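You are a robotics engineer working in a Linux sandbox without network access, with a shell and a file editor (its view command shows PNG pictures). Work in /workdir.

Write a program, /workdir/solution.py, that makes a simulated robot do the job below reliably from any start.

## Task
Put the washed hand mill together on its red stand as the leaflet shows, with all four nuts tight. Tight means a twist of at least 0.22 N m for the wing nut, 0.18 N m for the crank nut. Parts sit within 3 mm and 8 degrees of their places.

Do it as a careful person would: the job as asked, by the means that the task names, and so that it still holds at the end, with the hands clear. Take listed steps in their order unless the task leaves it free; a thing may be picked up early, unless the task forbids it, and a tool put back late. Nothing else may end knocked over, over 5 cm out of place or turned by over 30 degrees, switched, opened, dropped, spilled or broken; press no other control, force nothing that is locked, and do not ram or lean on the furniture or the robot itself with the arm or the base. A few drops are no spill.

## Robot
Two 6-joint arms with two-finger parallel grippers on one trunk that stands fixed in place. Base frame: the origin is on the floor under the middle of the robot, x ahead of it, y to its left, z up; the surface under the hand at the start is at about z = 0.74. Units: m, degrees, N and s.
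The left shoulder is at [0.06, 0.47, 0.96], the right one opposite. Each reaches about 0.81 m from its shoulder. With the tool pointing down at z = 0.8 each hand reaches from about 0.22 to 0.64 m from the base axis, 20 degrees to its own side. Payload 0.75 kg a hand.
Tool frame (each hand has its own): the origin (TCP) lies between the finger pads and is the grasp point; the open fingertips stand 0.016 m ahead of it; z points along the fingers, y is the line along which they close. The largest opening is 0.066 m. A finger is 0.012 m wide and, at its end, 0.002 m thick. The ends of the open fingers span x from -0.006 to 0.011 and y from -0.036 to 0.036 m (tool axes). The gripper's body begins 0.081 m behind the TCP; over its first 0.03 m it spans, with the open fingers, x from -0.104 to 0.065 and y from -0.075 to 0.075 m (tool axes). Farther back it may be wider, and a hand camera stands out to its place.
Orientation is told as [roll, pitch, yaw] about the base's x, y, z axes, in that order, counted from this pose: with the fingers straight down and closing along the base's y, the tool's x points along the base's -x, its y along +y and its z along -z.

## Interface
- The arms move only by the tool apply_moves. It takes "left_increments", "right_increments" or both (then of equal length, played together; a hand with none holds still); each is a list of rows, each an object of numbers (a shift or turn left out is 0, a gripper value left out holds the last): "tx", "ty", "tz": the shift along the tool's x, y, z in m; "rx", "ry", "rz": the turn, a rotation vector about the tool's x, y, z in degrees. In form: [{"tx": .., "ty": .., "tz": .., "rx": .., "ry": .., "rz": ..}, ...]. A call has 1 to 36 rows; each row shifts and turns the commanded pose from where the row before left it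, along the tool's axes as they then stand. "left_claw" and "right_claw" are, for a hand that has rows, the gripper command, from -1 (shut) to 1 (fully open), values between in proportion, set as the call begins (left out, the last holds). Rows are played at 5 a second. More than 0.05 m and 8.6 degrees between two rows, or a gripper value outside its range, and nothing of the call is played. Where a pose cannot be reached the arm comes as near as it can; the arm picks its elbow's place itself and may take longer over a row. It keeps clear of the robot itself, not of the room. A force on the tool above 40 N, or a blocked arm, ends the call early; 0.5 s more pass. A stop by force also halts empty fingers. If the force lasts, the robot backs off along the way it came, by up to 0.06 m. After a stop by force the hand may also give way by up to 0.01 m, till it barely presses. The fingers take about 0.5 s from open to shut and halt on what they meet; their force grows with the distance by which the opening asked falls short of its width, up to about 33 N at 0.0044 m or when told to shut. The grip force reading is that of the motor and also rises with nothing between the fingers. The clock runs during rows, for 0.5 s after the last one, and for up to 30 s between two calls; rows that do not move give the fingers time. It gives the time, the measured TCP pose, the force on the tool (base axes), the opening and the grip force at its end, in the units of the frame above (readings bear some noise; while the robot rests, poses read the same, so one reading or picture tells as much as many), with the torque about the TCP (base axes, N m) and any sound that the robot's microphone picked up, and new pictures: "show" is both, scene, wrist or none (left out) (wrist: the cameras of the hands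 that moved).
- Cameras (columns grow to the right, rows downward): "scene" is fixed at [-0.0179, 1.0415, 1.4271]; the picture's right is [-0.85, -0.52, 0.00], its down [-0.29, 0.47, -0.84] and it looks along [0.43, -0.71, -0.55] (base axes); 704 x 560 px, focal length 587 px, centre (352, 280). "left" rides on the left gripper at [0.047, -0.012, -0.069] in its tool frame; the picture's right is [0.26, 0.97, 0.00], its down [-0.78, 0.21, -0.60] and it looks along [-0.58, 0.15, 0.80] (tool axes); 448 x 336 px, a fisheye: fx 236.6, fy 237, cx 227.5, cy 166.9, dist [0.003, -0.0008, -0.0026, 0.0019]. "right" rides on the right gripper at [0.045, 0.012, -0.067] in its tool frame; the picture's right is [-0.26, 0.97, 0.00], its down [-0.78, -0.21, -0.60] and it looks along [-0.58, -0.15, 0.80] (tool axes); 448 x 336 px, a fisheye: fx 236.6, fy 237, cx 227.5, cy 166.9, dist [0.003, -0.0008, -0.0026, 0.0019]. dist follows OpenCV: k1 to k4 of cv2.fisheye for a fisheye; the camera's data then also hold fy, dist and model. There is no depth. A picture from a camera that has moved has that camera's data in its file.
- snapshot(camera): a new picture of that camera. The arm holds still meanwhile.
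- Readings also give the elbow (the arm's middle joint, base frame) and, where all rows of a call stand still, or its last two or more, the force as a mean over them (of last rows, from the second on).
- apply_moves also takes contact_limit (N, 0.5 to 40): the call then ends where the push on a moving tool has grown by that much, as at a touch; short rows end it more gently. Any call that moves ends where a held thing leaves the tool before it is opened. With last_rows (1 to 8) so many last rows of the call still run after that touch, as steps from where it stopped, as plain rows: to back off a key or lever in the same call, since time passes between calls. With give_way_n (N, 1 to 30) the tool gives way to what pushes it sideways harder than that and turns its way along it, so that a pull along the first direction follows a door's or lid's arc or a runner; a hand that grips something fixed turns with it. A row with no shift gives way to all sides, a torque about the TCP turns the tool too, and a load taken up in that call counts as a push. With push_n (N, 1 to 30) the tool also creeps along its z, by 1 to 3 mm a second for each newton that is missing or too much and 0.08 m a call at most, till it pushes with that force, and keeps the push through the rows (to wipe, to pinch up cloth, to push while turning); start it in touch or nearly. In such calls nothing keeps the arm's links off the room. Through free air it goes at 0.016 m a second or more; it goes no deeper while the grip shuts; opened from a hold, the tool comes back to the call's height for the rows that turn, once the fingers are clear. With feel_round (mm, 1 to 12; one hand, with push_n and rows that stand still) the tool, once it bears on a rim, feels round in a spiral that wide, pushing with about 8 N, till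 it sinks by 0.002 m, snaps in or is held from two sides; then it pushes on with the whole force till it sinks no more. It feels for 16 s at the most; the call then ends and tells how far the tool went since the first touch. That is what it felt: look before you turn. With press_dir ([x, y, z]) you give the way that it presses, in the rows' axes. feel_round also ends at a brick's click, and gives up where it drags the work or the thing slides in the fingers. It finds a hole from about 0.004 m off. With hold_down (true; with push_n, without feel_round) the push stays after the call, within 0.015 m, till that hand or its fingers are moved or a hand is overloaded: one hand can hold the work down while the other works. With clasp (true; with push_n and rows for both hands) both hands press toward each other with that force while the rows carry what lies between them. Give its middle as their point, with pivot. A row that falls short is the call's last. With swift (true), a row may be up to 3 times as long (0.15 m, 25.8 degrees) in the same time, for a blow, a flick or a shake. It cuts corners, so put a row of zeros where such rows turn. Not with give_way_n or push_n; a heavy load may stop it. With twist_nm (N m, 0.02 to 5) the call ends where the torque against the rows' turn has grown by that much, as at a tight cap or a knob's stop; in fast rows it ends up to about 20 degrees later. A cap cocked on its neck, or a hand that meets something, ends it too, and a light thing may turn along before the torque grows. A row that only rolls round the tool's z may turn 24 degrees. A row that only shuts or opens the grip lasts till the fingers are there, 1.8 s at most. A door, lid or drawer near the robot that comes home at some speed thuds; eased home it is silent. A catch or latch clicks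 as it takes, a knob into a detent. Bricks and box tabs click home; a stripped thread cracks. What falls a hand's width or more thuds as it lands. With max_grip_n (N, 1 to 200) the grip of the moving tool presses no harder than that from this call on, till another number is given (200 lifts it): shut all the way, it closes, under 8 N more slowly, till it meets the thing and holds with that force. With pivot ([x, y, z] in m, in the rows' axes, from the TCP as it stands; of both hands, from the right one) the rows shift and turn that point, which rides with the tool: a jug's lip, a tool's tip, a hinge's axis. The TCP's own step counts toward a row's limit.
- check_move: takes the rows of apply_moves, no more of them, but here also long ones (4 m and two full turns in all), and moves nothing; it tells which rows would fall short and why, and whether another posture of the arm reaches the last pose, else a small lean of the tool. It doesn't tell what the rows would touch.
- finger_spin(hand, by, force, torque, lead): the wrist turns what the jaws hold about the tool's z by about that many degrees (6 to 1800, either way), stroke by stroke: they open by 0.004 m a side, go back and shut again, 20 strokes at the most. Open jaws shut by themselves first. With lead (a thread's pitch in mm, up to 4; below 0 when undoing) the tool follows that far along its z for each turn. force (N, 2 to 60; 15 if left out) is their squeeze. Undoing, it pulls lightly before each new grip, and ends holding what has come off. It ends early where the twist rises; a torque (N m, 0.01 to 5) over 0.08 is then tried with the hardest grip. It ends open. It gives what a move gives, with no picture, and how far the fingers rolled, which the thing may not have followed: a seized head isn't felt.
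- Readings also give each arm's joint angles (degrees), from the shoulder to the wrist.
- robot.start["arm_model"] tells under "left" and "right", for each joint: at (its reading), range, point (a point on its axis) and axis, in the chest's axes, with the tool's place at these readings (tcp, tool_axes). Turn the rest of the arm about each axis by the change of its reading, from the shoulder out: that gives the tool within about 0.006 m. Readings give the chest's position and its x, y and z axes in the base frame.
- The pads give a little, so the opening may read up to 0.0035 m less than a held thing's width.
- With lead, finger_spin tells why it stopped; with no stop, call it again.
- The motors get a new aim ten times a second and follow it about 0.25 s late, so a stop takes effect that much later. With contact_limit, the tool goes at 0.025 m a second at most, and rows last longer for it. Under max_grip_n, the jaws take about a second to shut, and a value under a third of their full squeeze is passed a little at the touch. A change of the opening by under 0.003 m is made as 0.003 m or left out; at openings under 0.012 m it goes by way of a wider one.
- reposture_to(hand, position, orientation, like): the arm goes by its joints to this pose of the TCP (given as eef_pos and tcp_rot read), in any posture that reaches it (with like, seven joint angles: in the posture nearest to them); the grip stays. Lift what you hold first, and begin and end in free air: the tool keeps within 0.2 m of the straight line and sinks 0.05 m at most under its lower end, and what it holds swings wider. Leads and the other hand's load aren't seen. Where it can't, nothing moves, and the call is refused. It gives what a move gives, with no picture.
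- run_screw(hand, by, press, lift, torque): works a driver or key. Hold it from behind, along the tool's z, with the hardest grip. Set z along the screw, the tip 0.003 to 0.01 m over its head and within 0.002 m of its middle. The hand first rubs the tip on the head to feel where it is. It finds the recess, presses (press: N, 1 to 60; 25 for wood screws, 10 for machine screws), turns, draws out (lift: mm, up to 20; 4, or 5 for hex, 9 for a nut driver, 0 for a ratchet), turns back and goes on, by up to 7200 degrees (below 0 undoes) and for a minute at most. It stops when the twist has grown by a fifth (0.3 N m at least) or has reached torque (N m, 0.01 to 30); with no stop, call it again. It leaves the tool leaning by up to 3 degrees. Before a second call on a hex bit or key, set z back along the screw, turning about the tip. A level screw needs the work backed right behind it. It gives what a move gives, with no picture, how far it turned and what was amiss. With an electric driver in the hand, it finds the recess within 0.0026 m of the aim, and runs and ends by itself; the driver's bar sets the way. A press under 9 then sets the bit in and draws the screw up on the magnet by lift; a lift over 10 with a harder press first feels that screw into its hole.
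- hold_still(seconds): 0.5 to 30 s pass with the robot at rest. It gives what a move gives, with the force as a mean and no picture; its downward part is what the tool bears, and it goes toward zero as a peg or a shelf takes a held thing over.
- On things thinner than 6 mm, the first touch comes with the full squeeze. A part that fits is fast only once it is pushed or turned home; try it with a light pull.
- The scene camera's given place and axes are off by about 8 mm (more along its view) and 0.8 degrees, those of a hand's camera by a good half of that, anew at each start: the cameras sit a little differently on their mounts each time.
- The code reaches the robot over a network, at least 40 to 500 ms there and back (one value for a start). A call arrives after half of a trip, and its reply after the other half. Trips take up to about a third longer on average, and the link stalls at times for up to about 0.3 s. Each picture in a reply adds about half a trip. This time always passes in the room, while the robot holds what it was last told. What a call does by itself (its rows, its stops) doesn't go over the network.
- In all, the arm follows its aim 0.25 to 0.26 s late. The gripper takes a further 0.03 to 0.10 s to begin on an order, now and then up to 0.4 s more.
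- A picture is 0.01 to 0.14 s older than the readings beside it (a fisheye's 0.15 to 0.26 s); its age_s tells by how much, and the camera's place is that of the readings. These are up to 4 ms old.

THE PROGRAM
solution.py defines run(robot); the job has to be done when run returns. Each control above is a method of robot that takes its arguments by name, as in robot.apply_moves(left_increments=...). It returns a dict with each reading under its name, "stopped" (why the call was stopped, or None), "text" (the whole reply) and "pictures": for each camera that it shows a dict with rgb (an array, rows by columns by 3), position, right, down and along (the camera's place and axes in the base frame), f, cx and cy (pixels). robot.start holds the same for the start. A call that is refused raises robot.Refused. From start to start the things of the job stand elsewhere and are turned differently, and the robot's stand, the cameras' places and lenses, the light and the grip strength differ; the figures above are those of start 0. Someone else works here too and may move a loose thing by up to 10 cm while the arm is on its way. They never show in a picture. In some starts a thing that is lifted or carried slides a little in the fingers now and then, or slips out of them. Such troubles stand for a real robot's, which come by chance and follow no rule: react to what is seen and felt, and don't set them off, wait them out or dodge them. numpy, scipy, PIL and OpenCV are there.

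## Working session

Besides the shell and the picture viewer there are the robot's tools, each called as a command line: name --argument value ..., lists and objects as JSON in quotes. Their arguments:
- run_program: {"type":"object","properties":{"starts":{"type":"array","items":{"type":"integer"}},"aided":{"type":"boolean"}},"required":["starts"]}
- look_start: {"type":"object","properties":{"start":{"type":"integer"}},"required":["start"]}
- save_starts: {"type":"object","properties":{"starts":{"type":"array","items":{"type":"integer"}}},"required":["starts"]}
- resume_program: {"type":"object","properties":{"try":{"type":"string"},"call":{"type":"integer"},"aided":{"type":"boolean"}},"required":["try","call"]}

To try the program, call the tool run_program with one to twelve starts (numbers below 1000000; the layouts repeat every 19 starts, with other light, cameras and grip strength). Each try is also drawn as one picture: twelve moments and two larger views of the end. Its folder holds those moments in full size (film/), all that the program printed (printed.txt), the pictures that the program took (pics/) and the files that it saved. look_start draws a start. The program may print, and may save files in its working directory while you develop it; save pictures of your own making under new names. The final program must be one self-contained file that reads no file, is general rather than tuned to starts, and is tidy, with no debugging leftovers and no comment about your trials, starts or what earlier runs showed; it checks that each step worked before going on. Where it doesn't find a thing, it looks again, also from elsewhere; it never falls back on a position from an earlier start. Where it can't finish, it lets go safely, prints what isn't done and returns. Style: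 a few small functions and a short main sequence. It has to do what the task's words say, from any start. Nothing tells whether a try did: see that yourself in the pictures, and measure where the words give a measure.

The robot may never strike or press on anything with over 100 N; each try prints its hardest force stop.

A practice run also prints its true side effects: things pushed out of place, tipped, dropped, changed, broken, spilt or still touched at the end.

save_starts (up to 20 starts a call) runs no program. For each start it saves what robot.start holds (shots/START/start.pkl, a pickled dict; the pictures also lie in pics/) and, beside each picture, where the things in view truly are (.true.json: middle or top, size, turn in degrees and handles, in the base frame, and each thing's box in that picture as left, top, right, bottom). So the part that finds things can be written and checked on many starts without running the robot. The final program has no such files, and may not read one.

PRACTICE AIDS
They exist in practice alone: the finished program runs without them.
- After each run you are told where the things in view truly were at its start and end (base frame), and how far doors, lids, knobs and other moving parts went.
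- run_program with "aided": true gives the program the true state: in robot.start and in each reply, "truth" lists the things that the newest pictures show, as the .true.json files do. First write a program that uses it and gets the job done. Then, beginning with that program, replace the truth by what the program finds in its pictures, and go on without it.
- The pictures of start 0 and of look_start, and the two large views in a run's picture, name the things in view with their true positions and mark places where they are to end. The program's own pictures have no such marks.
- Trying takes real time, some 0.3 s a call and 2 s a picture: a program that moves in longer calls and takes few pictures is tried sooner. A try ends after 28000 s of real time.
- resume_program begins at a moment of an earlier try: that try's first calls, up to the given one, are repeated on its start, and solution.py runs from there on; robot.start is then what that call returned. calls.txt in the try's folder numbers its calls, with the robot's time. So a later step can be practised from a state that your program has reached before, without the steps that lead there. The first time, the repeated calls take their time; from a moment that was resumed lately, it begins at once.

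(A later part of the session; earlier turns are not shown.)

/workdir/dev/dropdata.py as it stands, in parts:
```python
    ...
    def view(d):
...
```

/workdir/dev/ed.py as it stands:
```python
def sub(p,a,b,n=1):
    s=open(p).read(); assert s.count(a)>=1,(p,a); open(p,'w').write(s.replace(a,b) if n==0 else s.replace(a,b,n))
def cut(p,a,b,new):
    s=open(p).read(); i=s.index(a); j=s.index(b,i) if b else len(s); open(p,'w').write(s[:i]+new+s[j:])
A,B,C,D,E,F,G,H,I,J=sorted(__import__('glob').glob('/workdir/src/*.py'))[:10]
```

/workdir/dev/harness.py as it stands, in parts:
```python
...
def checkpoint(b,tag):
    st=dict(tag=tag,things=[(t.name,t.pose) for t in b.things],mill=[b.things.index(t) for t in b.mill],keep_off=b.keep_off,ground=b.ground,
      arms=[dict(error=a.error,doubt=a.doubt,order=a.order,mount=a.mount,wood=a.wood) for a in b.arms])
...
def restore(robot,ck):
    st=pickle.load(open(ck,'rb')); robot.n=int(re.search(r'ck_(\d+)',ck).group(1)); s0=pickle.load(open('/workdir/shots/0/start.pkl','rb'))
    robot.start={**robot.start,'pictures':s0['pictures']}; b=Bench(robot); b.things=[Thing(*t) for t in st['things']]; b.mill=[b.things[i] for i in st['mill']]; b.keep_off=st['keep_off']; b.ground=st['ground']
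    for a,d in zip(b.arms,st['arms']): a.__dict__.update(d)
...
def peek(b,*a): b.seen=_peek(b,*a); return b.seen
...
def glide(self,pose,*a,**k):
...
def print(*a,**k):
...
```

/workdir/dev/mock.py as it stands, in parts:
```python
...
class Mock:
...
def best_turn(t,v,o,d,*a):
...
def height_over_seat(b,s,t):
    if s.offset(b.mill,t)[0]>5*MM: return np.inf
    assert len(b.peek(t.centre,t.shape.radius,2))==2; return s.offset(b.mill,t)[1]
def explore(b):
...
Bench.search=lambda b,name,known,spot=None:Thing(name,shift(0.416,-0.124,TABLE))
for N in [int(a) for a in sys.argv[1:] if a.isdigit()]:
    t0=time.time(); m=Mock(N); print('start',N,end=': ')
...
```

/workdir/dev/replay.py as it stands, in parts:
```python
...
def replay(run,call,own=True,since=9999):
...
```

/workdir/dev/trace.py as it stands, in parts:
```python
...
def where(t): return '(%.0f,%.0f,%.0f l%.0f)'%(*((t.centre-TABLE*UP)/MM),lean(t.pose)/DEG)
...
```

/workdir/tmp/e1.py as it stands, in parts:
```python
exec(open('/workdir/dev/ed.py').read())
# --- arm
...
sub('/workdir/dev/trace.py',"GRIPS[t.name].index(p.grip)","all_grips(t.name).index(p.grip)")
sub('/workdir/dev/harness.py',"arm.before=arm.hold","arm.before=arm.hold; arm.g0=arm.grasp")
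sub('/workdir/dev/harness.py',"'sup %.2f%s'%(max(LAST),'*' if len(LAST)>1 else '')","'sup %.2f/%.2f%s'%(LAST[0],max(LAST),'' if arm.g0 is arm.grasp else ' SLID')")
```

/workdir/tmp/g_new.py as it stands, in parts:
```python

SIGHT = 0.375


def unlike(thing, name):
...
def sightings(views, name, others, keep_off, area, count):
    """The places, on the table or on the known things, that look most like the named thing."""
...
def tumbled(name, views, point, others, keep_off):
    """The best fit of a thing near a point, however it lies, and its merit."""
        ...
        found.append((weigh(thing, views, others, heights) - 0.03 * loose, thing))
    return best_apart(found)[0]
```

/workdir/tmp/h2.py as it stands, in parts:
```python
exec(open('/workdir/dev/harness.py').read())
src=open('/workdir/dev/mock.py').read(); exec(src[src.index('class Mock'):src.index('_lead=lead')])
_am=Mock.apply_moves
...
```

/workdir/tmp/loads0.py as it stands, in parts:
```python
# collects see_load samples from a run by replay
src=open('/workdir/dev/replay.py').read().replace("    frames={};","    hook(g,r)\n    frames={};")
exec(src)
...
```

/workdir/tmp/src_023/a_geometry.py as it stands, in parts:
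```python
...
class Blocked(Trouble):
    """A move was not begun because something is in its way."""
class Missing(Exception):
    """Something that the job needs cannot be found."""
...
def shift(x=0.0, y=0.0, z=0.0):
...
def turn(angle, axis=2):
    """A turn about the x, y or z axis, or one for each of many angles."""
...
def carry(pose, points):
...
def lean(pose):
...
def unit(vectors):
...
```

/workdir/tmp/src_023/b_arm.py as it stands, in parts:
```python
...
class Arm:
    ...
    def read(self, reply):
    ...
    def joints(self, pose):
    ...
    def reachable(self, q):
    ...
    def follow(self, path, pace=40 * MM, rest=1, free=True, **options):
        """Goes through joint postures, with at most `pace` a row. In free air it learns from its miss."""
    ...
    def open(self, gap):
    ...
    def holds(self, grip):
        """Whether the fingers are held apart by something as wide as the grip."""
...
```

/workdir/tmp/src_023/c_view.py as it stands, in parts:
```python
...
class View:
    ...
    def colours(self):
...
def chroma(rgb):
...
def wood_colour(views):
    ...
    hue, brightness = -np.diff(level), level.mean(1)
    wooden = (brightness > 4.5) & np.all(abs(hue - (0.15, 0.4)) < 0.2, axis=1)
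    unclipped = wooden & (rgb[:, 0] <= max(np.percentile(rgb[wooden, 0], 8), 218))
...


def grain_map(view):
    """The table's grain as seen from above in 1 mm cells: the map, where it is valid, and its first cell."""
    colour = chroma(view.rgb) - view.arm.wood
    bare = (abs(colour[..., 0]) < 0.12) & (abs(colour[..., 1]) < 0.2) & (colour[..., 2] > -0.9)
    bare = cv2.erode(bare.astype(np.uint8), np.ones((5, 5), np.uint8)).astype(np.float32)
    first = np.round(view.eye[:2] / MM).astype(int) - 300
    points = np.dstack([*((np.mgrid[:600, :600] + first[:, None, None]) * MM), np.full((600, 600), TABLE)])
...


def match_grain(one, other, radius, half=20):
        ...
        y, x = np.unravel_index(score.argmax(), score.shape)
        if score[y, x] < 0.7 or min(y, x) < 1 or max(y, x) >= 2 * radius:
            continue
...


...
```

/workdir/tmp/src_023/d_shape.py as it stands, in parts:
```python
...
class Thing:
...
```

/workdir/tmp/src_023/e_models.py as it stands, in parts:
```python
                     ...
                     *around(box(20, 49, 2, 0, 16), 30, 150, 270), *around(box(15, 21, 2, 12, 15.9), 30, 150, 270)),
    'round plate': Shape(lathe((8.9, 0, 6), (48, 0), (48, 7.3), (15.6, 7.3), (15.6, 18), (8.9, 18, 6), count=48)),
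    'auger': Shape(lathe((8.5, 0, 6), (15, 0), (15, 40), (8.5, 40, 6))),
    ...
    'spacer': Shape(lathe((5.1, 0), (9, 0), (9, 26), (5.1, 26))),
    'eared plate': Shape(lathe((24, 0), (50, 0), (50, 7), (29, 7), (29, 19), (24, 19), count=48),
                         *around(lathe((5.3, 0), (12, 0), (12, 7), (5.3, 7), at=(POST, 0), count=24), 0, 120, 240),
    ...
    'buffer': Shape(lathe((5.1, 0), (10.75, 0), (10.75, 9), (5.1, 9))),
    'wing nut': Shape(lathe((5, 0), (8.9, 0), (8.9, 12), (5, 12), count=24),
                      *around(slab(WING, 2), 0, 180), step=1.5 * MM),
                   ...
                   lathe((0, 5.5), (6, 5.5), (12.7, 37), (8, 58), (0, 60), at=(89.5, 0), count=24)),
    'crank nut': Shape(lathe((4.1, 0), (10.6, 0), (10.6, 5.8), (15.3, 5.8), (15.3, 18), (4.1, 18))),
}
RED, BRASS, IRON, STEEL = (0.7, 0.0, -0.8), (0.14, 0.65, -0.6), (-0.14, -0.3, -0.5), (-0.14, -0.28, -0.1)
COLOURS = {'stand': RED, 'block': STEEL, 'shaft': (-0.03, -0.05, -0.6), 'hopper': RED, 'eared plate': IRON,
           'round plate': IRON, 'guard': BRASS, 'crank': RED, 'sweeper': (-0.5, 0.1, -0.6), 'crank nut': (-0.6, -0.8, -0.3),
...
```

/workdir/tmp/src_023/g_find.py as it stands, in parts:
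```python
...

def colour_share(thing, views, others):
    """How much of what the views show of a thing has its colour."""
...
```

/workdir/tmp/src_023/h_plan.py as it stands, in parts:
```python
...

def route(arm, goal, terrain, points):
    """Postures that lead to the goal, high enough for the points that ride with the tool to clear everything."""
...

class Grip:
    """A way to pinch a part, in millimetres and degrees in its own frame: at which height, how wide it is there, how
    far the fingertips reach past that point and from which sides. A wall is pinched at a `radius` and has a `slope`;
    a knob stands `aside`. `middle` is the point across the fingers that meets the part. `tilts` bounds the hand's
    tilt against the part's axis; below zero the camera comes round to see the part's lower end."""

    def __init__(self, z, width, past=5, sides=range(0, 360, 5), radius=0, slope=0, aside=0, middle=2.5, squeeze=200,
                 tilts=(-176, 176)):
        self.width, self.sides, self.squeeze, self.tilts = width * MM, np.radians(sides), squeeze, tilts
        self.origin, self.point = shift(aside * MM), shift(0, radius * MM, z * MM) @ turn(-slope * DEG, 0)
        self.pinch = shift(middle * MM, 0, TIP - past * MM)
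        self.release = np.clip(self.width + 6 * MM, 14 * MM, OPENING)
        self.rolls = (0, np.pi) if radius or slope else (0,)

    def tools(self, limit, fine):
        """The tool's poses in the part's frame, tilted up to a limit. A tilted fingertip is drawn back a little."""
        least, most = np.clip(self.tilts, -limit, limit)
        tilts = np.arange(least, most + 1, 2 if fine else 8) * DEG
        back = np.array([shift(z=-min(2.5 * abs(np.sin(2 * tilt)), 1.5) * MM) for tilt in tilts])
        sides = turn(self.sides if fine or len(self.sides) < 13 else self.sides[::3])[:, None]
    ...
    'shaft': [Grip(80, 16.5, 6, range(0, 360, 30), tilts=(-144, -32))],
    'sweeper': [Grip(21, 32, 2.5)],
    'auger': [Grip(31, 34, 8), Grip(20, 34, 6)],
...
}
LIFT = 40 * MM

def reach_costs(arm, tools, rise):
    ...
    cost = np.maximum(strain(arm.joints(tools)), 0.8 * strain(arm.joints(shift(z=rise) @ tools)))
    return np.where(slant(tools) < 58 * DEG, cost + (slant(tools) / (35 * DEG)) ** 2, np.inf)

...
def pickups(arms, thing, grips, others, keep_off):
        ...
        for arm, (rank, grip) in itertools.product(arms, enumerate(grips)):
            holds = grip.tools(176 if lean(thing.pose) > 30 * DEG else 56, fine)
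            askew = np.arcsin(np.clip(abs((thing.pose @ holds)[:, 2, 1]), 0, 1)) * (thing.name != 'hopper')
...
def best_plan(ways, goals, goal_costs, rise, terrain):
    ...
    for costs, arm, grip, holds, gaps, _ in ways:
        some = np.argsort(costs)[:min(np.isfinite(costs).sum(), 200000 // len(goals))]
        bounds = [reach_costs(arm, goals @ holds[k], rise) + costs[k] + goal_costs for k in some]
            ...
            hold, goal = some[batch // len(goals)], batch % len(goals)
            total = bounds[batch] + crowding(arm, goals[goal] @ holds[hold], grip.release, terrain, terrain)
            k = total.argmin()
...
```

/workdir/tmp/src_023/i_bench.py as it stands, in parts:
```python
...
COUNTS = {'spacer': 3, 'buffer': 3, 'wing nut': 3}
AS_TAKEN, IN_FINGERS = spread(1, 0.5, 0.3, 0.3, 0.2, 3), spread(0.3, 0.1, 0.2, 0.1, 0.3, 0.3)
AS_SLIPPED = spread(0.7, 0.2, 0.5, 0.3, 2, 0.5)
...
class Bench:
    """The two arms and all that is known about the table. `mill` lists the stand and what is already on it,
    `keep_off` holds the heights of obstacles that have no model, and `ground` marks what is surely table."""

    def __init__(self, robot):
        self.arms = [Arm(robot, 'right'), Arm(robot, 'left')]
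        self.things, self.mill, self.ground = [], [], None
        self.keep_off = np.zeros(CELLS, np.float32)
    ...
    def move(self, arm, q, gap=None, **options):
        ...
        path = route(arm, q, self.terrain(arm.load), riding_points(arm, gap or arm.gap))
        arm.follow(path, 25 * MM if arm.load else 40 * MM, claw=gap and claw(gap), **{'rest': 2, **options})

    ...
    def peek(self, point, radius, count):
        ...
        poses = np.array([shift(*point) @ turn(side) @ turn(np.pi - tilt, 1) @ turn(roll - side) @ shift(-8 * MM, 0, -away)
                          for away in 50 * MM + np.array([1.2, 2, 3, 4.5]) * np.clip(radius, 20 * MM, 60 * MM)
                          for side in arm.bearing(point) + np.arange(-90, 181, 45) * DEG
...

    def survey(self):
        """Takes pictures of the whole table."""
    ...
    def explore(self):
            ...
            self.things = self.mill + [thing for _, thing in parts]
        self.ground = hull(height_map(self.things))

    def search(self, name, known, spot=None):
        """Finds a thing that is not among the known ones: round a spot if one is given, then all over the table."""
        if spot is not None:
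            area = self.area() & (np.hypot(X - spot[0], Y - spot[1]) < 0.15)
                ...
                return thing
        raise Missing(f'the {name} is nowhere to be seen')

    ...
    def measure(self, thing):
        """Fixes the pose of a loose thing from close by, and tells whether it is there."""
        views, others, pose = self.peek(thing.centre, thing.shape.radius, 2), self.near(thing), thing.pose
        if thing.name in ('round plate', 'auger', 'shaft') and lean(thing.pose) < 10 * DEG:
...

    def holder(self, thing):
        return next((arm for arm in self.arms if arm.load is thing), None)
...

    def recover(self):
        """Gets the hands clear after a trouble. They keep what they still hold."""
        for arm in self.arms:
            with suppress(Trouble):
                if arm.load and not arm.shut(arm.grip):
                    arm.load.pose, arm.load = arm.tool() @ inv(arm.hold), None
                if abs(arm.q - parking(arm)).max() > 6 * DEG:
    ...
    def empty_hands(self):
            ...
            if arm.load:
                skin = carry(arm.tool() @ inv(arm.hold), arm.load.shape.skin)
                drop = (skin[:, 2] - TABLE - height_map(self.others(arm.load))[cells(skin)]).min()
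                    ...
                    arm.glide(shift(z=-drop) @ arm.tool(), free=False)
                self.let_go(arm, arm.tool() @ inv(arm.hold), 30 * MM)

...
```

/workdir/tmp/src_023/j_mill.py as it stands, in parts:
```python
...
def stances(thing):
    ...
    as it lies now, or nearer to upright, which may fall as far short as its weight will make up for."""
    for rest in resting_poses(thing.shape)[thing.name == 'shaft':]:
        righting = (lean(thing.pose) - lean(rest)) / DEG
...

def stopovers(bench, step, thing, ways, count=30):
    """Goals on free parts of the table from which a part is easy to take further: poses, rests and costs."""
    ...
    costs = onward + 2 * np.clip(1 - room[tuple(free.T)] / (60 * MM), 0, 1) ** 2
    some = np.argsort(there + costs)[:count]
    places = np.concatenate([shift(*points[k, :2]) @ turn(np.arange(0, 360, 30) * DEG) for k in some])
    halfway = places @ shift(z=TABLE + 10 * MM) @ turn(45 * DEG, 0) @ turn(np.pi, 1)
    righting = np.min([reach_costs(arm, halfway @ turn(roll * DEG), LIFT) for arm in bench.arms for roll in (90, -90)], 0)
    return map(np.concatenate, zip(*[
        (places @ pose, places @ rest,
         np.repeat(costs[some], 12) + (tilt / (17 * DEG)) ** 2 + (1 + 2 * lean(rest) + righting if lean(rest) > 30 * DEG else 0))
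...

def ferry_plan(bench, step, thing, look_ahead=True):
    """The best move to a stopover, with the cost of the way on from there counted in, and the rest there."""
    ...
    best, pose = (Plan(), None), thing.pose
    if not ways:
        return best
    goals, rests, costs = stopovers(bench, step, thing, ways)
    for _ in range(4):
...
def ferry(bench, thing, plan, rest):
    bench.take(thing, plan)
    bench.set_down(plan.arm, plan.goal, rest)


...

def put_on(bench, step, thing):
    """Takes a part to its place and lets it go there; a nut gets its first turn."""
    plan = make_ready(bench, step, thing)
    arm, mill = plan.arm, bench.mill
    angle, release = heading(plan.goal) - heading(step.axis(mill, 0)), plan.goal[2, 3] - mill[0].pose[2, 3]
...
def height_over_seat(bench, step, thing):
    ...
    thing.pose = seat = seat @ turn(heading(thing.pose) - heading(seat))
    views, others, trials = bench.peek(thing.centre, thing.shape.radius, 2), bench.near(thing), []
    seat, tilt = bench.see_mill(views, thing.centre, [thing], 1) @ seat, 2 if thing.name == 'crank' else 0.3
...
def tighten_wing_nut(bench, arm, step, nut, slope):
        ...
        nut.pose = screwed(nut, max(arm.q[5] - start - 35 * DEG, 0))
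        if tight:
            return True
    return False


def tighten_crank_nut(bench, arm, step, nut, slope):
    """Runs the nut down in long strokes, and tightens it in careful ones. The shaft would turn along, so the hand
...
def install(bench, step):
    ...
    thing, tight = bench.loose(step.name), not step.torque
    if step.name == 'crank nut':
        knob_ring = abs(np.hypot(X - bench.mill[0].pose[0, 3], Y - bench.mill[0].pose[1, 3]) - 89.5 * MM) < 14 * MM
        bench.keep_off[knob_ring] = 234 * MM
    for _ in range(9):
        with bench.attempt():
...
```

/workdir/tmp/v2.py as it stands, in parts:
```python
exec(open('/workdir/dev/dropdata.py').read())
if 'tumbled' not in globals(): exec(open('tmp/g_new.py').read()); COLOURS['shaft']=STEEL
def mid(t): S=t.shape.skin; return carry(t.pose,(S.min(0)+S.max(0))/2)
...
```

```bash
cd /workdir && export OMP_NUM_THREADS=1; cat > tmp/e2.py <<'EOF'
exec(open('dev/ed.py').read())
# ---- finder
open(G,'a').write(open('tmp/g_new.py').read().replace("\n\nSIGHT = 0.375","\n\n# ---------------------------------------------------------------- finding a thing that has fallen\n\nSIGHT = 0.375"))
sub(E,"'shaft': (-0.03, -0.05, -0.6)","'shaft': STEEL")
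sub(G,"""    return best_apart(found)[0]
""","""    merit, thing = best_apart(found)[0]
    if name in REVERSIBLE and lean(thing.pose) > 90 * DEG:
        thing.pose = thing.pose @ shift(z=2 * thing.shape.centre[2]) @ turn(np.pi, 0)
    return merit, thing
""")
sub(G,'''def colour_share''','''def table_top(views):
    """The cells that the table covers."""
    bare = cv2.morphologyEx(wooden(mosaic(views, 0)), cv2.MORPH_OPEN, disc(3))
    _, labels, sizes, _ = cv2.connectedComponentsWithStats(bare)
    return hull(labels == 1 + sizes[1:, cv2.CC_STAT_AREA].argmax())


def colour_share''')
cut(C,"    colour = chroma(view.rgb) - view.arm.wood","    first = np.round","    bare = cv2.erode(wooden(chroma(view.rgb) - view.arm.wood), np.ones((5, 5), np.uint8)).astype(np.float32)\n")
sub(C,"def grain_map","""def wooden(colours):
    return ((abs(colours[..., 0]) < 0.12) & (abs(colours[..., 1]) < 0.2) & (colours[..., 2] > -0.9)).astype(np.uint8)


def grain_map""")
cut(C,"    wooden = (brightness","def wooden","""    wood = (brightness > 4.5) & np.all(abs(hue - (0.15, 0.4)) < 0.2, axis=1)
    unclipped = wood & (rgb[:, 0] <= max(np.percentile(rgb[wood, 0], 8), 218))
    return np.array([*np.median(hue[unclipped], axis=0), np.median(brightness[wood])])


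""")
# ---- route
cut(H,"def route","class Grip",'''def risk(arm, start, end, terrain, points):
    """The cost of a move, for the points that ride with the tool: very high where they would strike something, high
    where they come near it, and higher for a load that would fall far or onto other things."""
    ends = spots(arm.tool(np.linspace(start, end, 5)), points[::20])
    way = np.linspace(start, end, int(norm(np.diff(ends, axis=0), axis=2).max() * 4 / (12 * MM)) + 2)
    room, places = terrain.arm_room(arm, way, points), arm.tool(way)[:, :3, 3]
    fall = ends[..., 2].min(1).mean() - TABLE + 0.1 * np.mean(terrain.layers[-1][0][cells(places)] > 0)
    cost = norm(places[-1] - places[0]) * (1 + 60 * fall * bool(arm.load)) + (np.clip(1 - room / 0.02, 0, 1) ** 2).sum()
    return cost, room < 3 * MM


def ways_up(arm, q, terrain, points):
    """Postures over this one, drawn back where they would be out of reach, with the costs of getting there."""
    tool, ways = arm.tool(q), [(0.0, q)]
    back = -unit((tool[:3, 3] - arm.shoulder[:3, 3]) * (1, 1, 0))
    for rise in np.arange(0.04, min(0.34, 1.15 - tool[2, 3]), 0.04):
        above = arm.joints(np.array([shift(*(rise * UP + b * back)) @ tool for b in np.arange(0, rise + 0.01, 0.02)]))
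        for way in above[arm.reachable(above)][:1]:
            cost, tight = risk(arm, q, way, terrain, points)
            ways.append((cost + 100 * tight[tight.argmin():].sum(), way))
    return ways


def waypoints(arm, goal, terrain, points):
    """For each stage of the way to a goal: free postures at several heights, on the way and beside it."""
    way = (arm.tool(goal) - arm.tool())[:3, 3]
    aside = unit(np.cross(UP, way))
    for q in np.linspace(arm.q, goal, int(norm(way[:2]) / 0.07) + 2)[1:-1]:
        lowest = carry(arm.tool(q), points)[:, 2].min() - TABLE
        stage = arm.joints(np.array([shift(*(side * MM * aside + (height * MM - lowest) * UP)) @ arm.tool(q)
                                     for side in range(-105, 106, 35) for height in (22, 45, 75, 110, 150, 215)]))
        stage = stage[np.isfinite(strain(stage)) & (abs(stage[:, 5] - q[5]) < 1)]
        stage = stage[terrain.arm_room(arm, stage, points) > 10 * MM] if len(stage) else stage
        if len(stage):
            yield [(0.0, q) for q in stage]


def route(arm, goal, terrain, points):
    """Postures that lead to a goal clear of everything. A load is carried low, and round what stands in the way."""
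    paths = [(cost, [arm.q, q]) for cost, q in ways_up(arm, arm.q, terrain, points)]
    for stage in [*(waypoints(arm, goal, terrain, points) if arm.load else []), ways_up(arm, goal, terrain, points)]:
        longer, heads = [], arm.tool(np.array([path[-1] for _, path in paths]))[:, :3, 3]
        for extra, q in stage:
            best, bounds = (np.inf, []), norm(heads - arm.tool(q)[:3, 3], axis=1) + [cost for cost, _ in paths]
            for k in itertools.takewhile(lambda k: bounds[k] < best[0], np.argsort(bounds)):
                cost, tight = risk(arm, paths[k][1][-1], q, terrain, points)
                best = min(best, (paths[k][0] + cost + 100 * tight.sum(), paths[k][1] + [q]), key=cheapest)
            longer.append((best[0] + extra, best[1]))
        paths = longer
    cost, path = min(paths, key=cheapest)
    if cost > 100:
        raise Blocked('there is no free way for the arm')
    return [q for last, q in zip(path, [*path[1:], goal]) if abs(q - last).max() > 1e-6]


''')
# ---- grips and plans
sub(H,"a knob stands `aside`.","a blade is pinched so far `along`; a knob stands `aside`.")
sub(H,"""radius=0, slope=0, aside=0, middle=2.5, squeeze=200,
                 tilts""","""radius=0, slope=0, along=0, aside=0, middle=2.5,
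                 squeeze=200, tilts""")
sub(H,"shift(0, radius * MM, z * MM)","shift(along * MM, radius * MM, z * MM)"); sub(H,"if radius or slope else","if radius or slope or along else")
sub(H,"    'sweeper': [Grip(21, 32, 2.5)],","""    'sweeper': [Grip(21, 32, 2.5), *(Grip(6, 4, 6, (30, 150, 270), along=at, tilts=(104, 256)) for at in (28, 42))],
    'round plate': [Grip(3.5, 39, 4, FLATS, 28.5, tilts=(104, 256))],
    'eared plate': [Grip(3.5, 26, 4, (90, 210, 330), 37, tilts=(104, 256))],""")
sub(H,"grip.tools(176 if lean","grip.tools(360 if lean")
sub(H,"""        least, most = np.clip(self.tilts, -limit, limit)
        tilts = np.arange(least, most + 1, 2 if fine else 8) * DEG
        back = np.array([shift(z=-min(2.5 * abs(np.sin(2 * tilt)), 1.5) * MM) for tilt in tilts])""",
"""        tilts = np.arange(max(self.tilts[0], -limit), min(self.tilts[1], limit) + 1, 2 if fine else 8) * DEG
        back = np.reshape([shift(z=-min(2.5 * abs(np.sin(2 * tilt)), 1.5) * MM) for tilt in tilts], (-1, 4, 4))""")
sub(H,"LIFT = 40 * MM","LIFT, MOST_SLANT = 40 * MM, 70 * DEG"); sub(H,"slant(tools) < 58 * DEG","slant(tools) < MOST_SLANT")
cut(H,"        some = np.argsort(costs)[:min","            total = bounds[batch]",'''        some = np.flatnonzero(np.isfinite(costs))
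        some = some[::len(some) * len(goals) // 4000000 + 1]
        slants = np.arccos(np.clip(-holds[some, :3, 2] @ goals[:, 2, :3].T, -1, 1))
        pairs = np.argwhere((slants < MOST_SLANT) & np.isfinite(goal_costs))
        rough = costs[some[pairs[:, 0]]] + goal_costs[pairs[:, 1]] + (slants[tuple(pairs.T)] / (35 * DEG)) ** 2
        pairs = pairs[np.argsort(rough)[:min((rough < best.cost).sum(), 200000)]]
        bounds = np.concatenate([reach_costs(arm, goals[goal] @ holds[some[k]], rise) + costs[some[k]] + goal_costs[goal]
                                 for k, goal in np.array_split(pairs.T, 20, 1)])
        order = np.argsort(bounds)[:np.isfinite(bounds).sum()]
        for batch in np.array_split(order, len(order) // 150 + 1)[:100]:
            if not len(batch) or bounds[batch[0]] > best.cost:
                break
            hold, goal = some[pairs[batch, 0]], pairs[batch, 1]
''')
# ---- bench
sub(I,"and `ground` marks what is surely table.","`table` marks the table top and `ground` the part of it where the parts were laid out.")
sub(I,"self.things, self.mill, self.ground = [], [], None","self.things, self.mill, self.table, self.ground = [], [], None, None")
sub(I,"        self.ground = hull(height_map(self.things))\n","        self.ground = hull(height_map(self.things))\n        self.table = hull(self.ground | table_top(views))\n")
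sub(I,"""        arm.follow(path, 25 * MM if arm.load else 40 * MM, claw""","""        pace = 40 if not arm.load else 6 if arm.load.name in HEAVY else 20
        arm.follow(path, pace * MM, claw""")
sub(I,"AS_TAKEN, IN_FINGERS =","HEAVY = ('round plate', 'eared plate')\nAS_TAKEN, IN_FINGERS =")
sub(I," * np.clip(radius, 20 * MM, 60 * MM)"," * radius")
sub(I,"    def survey(self):","""    def close_up(self, name, point, count=2):
        return self.peek(point, np.clip(SHAPES[name].radius, 20 * MM, 60 * MM), count)

    def survey(self):""")
cut(I,"        if spot is not None:","        raise Missing(f'the {name}",'''        for reach in [0.2] * (spot is not None) + [None, None]:
            area, found = (clearance(self.table) > 10 * MM) & (self.keep_off < 20 * MM), []
            if reach:
                area &= np.hypot(X - spot[0], Y - spot[1]) < reach
            views = self.peek(np.r_[spot[:2], TABLE + 20 * MM], 0.08, 5) if reach else self.survey()
            for point in sightings(views, name, known, self.keep_off, area, 4 if reach else 8) if views else []:
                close = self.close_up(name, point, 3) or nearest_views(views, point) or views
                found = best_apart([*found, tumbled(name, close, point, known, self.keep_off)])
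                if found[0][0] > SURE - 0.05:
                    break
            if found and found[0][0] > LIKELY + 0.03:
                return found[0][1]
''')
cut(I,"        views, others, pose = self.peek(thing.centre","    def holder",'''        views, others, pose = self.close_up(thing.name, thing.centre), self.near(thing), thing.pose
        if thing.name in ('round plate', 'auger', 'shaft'):
            adjust(thing, views, spread(2, 2, 1, 0.1, 0.1, 5), others)
            best_turn(thing, views, others, range(0, 60, 12))
        merit = weigh(thing, views, others, height_map(others))
        if LIKELY < merit < SURE - 0.08:
            better, fallen = tumbled(thing.name, views, thing.centre, others, self.keep_off)
            thing.pose = fallen.pose if better > merit + 0.08 else thing.pose
        thing.pose = thing.pose if merit > LIKELY else pose
        return merit > LIKELY

''')
sub(I,"                    arm.load.pose, arm.load = arm.tool() @ inv(arm.hold), None","                    arm.load.pose, arm.load = self.landing(arm), None")
sub(I,"    def recover(self):",'''    def landing(self, arm):
        """The pose of the load if it came straight down on what is under it."""
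        pose = arm.tool() @ inv(arm.hold)
        skin = carry(pose, arm.load.shape.skin)
        return shift(z=min((TABLE + height_map(self.others(arm.load))[cells(skin)] - skin[:, 2]).max(), 0)) @ pose

    def recover(self):''')
cut(I,"                skin = carry(arm.tool() @ inv(arm.hold), arm.load.shape.skin)","                self.let_go(arm, arm.tool()","""                with suppress(Trouble):
                    arm.glide(self.landing(arm) @ arm.hold, free=False)
""")
# ---- mill
cut(J,"    for rest in resting_poses(thing.shape)[thing","def stopovers",'''    step = np.pi if thing.name in ('wing nut', 'crank') else 30 * DEG
    side = np.round(np.arctan2(*thing.pose[2, :2]) / step) * step
    for rest in resting_poses(thing.shape)[thing.name == 'shaft':]:
        righting = (lean(thing.pose) - lean(rest)) / DEG
        tilts = np.radians(max(righting - 128, 0) + np.array([0, 12, 24]) if righting > 45 else [0])
        rolls = np.arange(0, 359 * DEG, step) if righting > 45 and lean(thing.pose) > 150 * DEG else [side]
        for tilt, roll in itertools.product(tilts, rolls):
            (down, _), (pose, height), (_, farther) = [tipped(thing.shape, rest @ turn(roll), angle)
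                                                       for angle in (0, tilt, tilt + 12 * DEG)]
            if (righting > -20 or thing.name == 'shaft') and (farther > height or not tilt):
                yield pose, down, tilt


''')
sub(J,"    some = np.argsort(there + costs)[:count]\n","""    costs += norm(points - thing.centre, axis=1) + norm(points - seat, axis=1)
    options = list(stances(thing))
    some = np.argsort(there + costs)[:30:1 if len(options) < 10 else 4]
""")
sub(J,"thing, ways, count=30)","thing, ways)")
cut(J,"    return map(np.concatenate, zip(*[\n        (places @ pose","def ferry_plan",'''    costs = [np.repeat(costs[some], 12) + min(tilt / (17 * DEG), 1 + tilt) ** 2
             + (1 + 1.5 * lean(rest) ** 2 + righting if lean(rest) > 30 * DEG else 0) for _, rest, tilt in options]
    return [np.concatenate([places @ option[k] for option in options]) for k in (0, 1)] + [np.concatenate(costs)]


''')
sub(J,"    if not ways:\n","    if least_cost(ways) == np.inf:\n")
sub(J,"bench.peek(thing.centre, thing.shape.radius, 2)","bench.close_up(thing.name, thing.centre)")
cut(J,"    if step.name == 'crank nut':\n        knob_ring","    for _ in range(9):","")
sub(J,"    bench.take(thing, plan)\n    angles =","    bench.take(thing, plan)\n    fence_knob(bench, step, 234 * MM)\n    angles =")
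sub(J,"    plan = make_ready(bench, step, thing)\n    arm, mill","    fence_knob(bench, step, 0)\n    plan = make_ready(bench, step, thing)\n    arm, mill")
sub(J,"def put_on",'''def fence_knob(bench, step, height):
    """Sets how high the hands keep over the knob's whole circle, for the crank goes round with its nut."""
    x, y = bench.mill[0].pose[:2, 3]
    if step.name == 'crank nut':
        bench.keep_off[abs(np.hypot(X - x, Y - y) - 89.5 * MM) < 14 * MM] = height


def put_on''')
sub(J,"""        if tight:
            return True
    return False


def tighten_crank""","""        arm.roll(-25 * DEG)
        if tight:
            return True
    return False


def tighten_crank""")
p='dev/harness.py'; sub(p,"ground=b.ground,","ground=b.ground,table=b.table,"); sub(p,"b.ground=st['ground']","b.ground=st['ground']; b.table=st.get('table',b.ground)")
sub('dev/replay.py',"b.ground=st['ground']","b.ground=st['ground']; b.table=st.get('table')")
sub('dev/mock.py',"b.peek(t.centre,t.shape.radius,2)","b.close_up(t.name,t.centre)")
EOF
python3 tmp/e2.py
cat > tmp/p1.py <<'EOF'
# plans for fallen things on the mock
s=open('/workdir/dev/mock.py').read(); exec(s[:s.index('for N in [int')])
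CASES=[('bush',2,0),('sweeper',1,0),('shaft',1,0),('shaft',1,100),('shaft',1,200),('shaft',0,0),('round plate',1,0),('eared plate',1,0),('hopper',1,0),('hopper',1,150),('hopper',2,0),('crank',1,0),('crank',-1,100),('crank nut',2,0),('auger',1,30),('spacer',1,70),('wing nut',2,0),('buffer',1,0)]
N=int(sys.argv[1])
for name,k,yaw in [c for c in CASES if len(sys.argv)<4 or c[0] in sys.argv[3:]][int(sys.argv[2])::2]:
    t0=time.time(); m=Mock(N); b=Bench(m); b.park(); b.survey=lambda:0; b.explore(); i=next(i for i,s in enumerate(STEPS) if s.name==name)
    for s in STEPS[:i]: t=b.loose(s.name); t.pose=s.goals(b.mill)[0][0]; b.mill.append(t)
    t=b.loose(name); room=clearance(np.maximum(height_map(b.others(t)),b.keep_off)==0)*b.ground; ok=room>min(t.shape.radius+0.005,room.max()-0.002)
    c=np.unravel_index(np.where(ok,np.hypot(X-0.45,Y-0.1),9).argmin(),CELLS); t.pose=shift(X[c],Y[c])@turn(yaw*DEG)@tipped(t.shape,resting_poses(t.shape)[abs(k)]@turn(np.pi*(k<0)),0)[0]
    log=[]; say=lambda *a:log.append(' '.join(a[3:]).replace('slide ','d') if a[0] in('ferry','ready') else str(a[-1]))
    try: make_ready(b,STEPS[i],t)
    except Trouble: pass
    except Exception: traceback.print_exc()
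    print(name,k,yaw,':',__import__('re').sub(r'\(-?\d+,-?\d+,-?\d+ ','(',' | '.join(log)),'%.0fs'%(time.time()-t0),flush=True)
print('rss',resource.getrusage(resource.RUSAGE_SELF).ru_maxrss//1024)
EOF
(timeout 550 python3 tmp/p1.py 0 0 > tmp/p1_0.txt 2>&1 &); timeout 550 python3 tmp/p1.py 0 1 > tmp/p1_1.txt 2>&1; sleep 20; sort tmp/p1_0.txt tmp/p1_1.txt | cut -c1-190
```

```text
                          ~~~~~~~~~^^^^^^^^^^^^^^^^^^^^^^^^^^
                          ~~~~~~~~~^^^^^^^^^^^^^^^^^^^^^^^^^^
                          ~~~~~~~~~^^^^^^^^^^^^^^^^^^^^^^^^^^
                   ~~~~~~~~~~^^^^^^^^^^^^^^^^^^^^
                   ~~~~~~~~~~^^^^^^^^^^^^^^^^^^^^
                   ~~~~~~~~~~^^^^^^^^^^^^^^^^^^^^
         ~~~~~~~~~~^^^^^^^^^^^^^^
         ~~~~~~~~~~^^^^^^^^^^^^^^
         ~~~~~~~~~~^^^^^^^^^^^^^^
    detour, rest = ferry_plan(bench, step, thing) if cost > EASY else (Plan(), None)
    detour, rest = ferry_plan(bench, step, thing) if cost > EASY else (Plan(), None)
    detour, rest = ferry_plan(bench, step, thing) if cost > EASY else (Plan(), None)
    goals, rests, costs = stopovers(bench, step, thing, ways)
    goals, rests, costs = stopovers(bench, step, thing, ways)
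    goals, rests, costs = stopovers(bench, step, thing, ways)
    places = np.concatenate([shift(*points[k, :2]) @ turn(np.arange(0, 360, 30) * DEG) for k in some])
    places = np.concatenate([shift(*points[k, :2]) @ turn(np.arange(0, 360, 30) * DEG) for k in some])
    places = np.concatenate([shift(*points[k, :2]) @ turn(np.arange(0, 360, 30) * DEG) for k in some])
    try: make_ready(b,STEPS[i],t)
    try: make_ready(b,STEPS[i],t)
    try: make_ready(b,STEPS[i],t)
  File "/workdir/src/j_mill.py", line 117, in stopovers
  File "/workdir/src/j_mill.py", line 117, in stopovers
  File "/workdir/src/j_mill.py", line 117, in stopovers
  File "/workdir/src/j_mill.py", line 131, in ferry_plan
  File "/workdir/src/j_mill.py", line 131, in ferry_plan
  File "/workdir/src/j_mill.py", line 131, in ferry_plan
  File "/workdir/src/j_mill.py", line 160, in make_ready
  File "/workdir/src/j_mill.py", line 160, in make_ready
  File "/workdir/src/j_mill.py", line 160, in make_ready
  File "/workdir/tmp/p1.py", line 11, in <module>
  File "/workdir/tmp/p1.py", line 11, in <module>
  File "/workdir/tmp/p1.py", line 11, in <module>
  File "<string>", line 8, in w
  File "<string>", line 8, in w
  File "<string>", line 8, in w
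Traceback (most recent call last):
Traceback (most recent call last):
Traceback (most recent call last):
ValueError: need at least one array to concatenate
ValueError: need at least one array to concatenate
ValueError: need at least one array to concatenate
auger 1 30 : L6.2 g2 t10/56 -> (l0) | L0.4 g0 t16/16 d0 5s
buffer 1 0 : R5.0 g0 t46/44 -> (l0) | L0.2 g0 t0/0 d0 7s
bush 2 0 : L10.9 g1 t44/52 -> (l74) | L2.9 g0 t26/48 d4 9s
crank -1 100 : L5.6 g1 t23/60 -> (l0) | L0.1 g0 t8/8 d0 7s
crank 1 0 : R4.8 g1 t43/36 -> (l0) | L0.5 g0 t16/16 d0 10s
crank nut 2 0 : L9.9 g0 t44/34 -> (l90) | L4.9 g0 t18/48 -> (l0) | L0.0 g0 t0/0 d0 11s
eared plate 1 0 : L12.6 g1 t36/68 -> (l0) | L1.0 g0 t24/24 d0 12s
hopper 1 0 : L2.9 g0 t34/45 d0 1s
hopper 1 150 : L2.4 g0 t46/27 d0 1s
hopper 2 0 : the hopper cannot be taken as it lies 15s
round plate 1 0 : L13.2 g1 t44/60 -> (l0) | L1.3 g0 t24/24 d0 7s
rss 188
rss 289
shaft 0 0 : L0.0 g0 t0/0 d0 1s
shaft 1 0 :  1s
shaft 1 100 :  1s
shaft 1 200 :  1s
spacer 1 70 : L5.4 g0 t10/56 -> (l0) | L0.1 g0 t0/0 d0 6s
sweeper 1 0 : L19.3 g0 t12/12 -> (l180) | L19.2 g0 t12/12 -> (l180) | L16.5 g3 t52/70 -> (l0) | L2.4 g0 t24/24 d20 52s
wing nut 2 0 : L7.8 g1 t4/30 -> (l90) | L4.2 g1 t42/36 -> (l0) | L0.5 g0 t0/0 d0 8s
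```

```bash
cd /workdir && wc -l src/*.py && ls dev tmp | head -100
```

```text
    90 src/a_geometry.py
   188 src/b_arm.py
   174 src/c_view.py
   108 src/d_shape.py
    49 src/e_models.py
    71 src/f_fit.py
   282 src/g_find.py
   246 src/h_plan.py
   306 src/i_bench.py
   476 src/j_mill.py
  1990 total
dev:
__pycache__
arm1.py
base0.py
brief.sh
build.py
dropdata.py
drops.py
ed.py
fitkin.py
geo.py
harness.py
kba.py
kba2.py
kin0.py
m1.py
mkpics.py
mock.py
rec.py
replay.py
sfm.py
sol_dev.py
state.py
surveys.py
tr.py
trace.py
util.py

tmp:
a.png
b.png
c1.py
c2.py
c3.py
c4.py
c5.py
cal.py
col.pkl
col.py
colours.pkl
d1.py
d2.py
d3.py
d4.py
d5.py
d6.py
d6_0.txt
d6_1.txt
det0.pkl
det1.pkl
det10.pkl
det11.pkl
det12.pkl
det13.pkl
det14.pkl
det15.pkl
det16.pkl
det17.pkl
det18.pkl
det2.pkl
det3.pkl
det4.pkl
det5.pkl
det6.pkl
det7.pkl
det8.pkl
det9.pkl
e1.py
e2.py
f1.py
f2.py
f3.py
f4.py
f5.py
f6.py
fine.txt
found0.pkl
found1.pkl
found10.pkl
found11.pkl
found12.pkl
found13.pkl
found14.pkl
found15.pkl
found16.pkl
found17.pkl
found18.pkl
found2.pkl
found3.pkl
found4.pkl
found5.pkl
found6.pkl
found7.pkl
found8.pkl
found9.pkl
fr.py
g1.py
g2.py
g3.py
g_new.py
```

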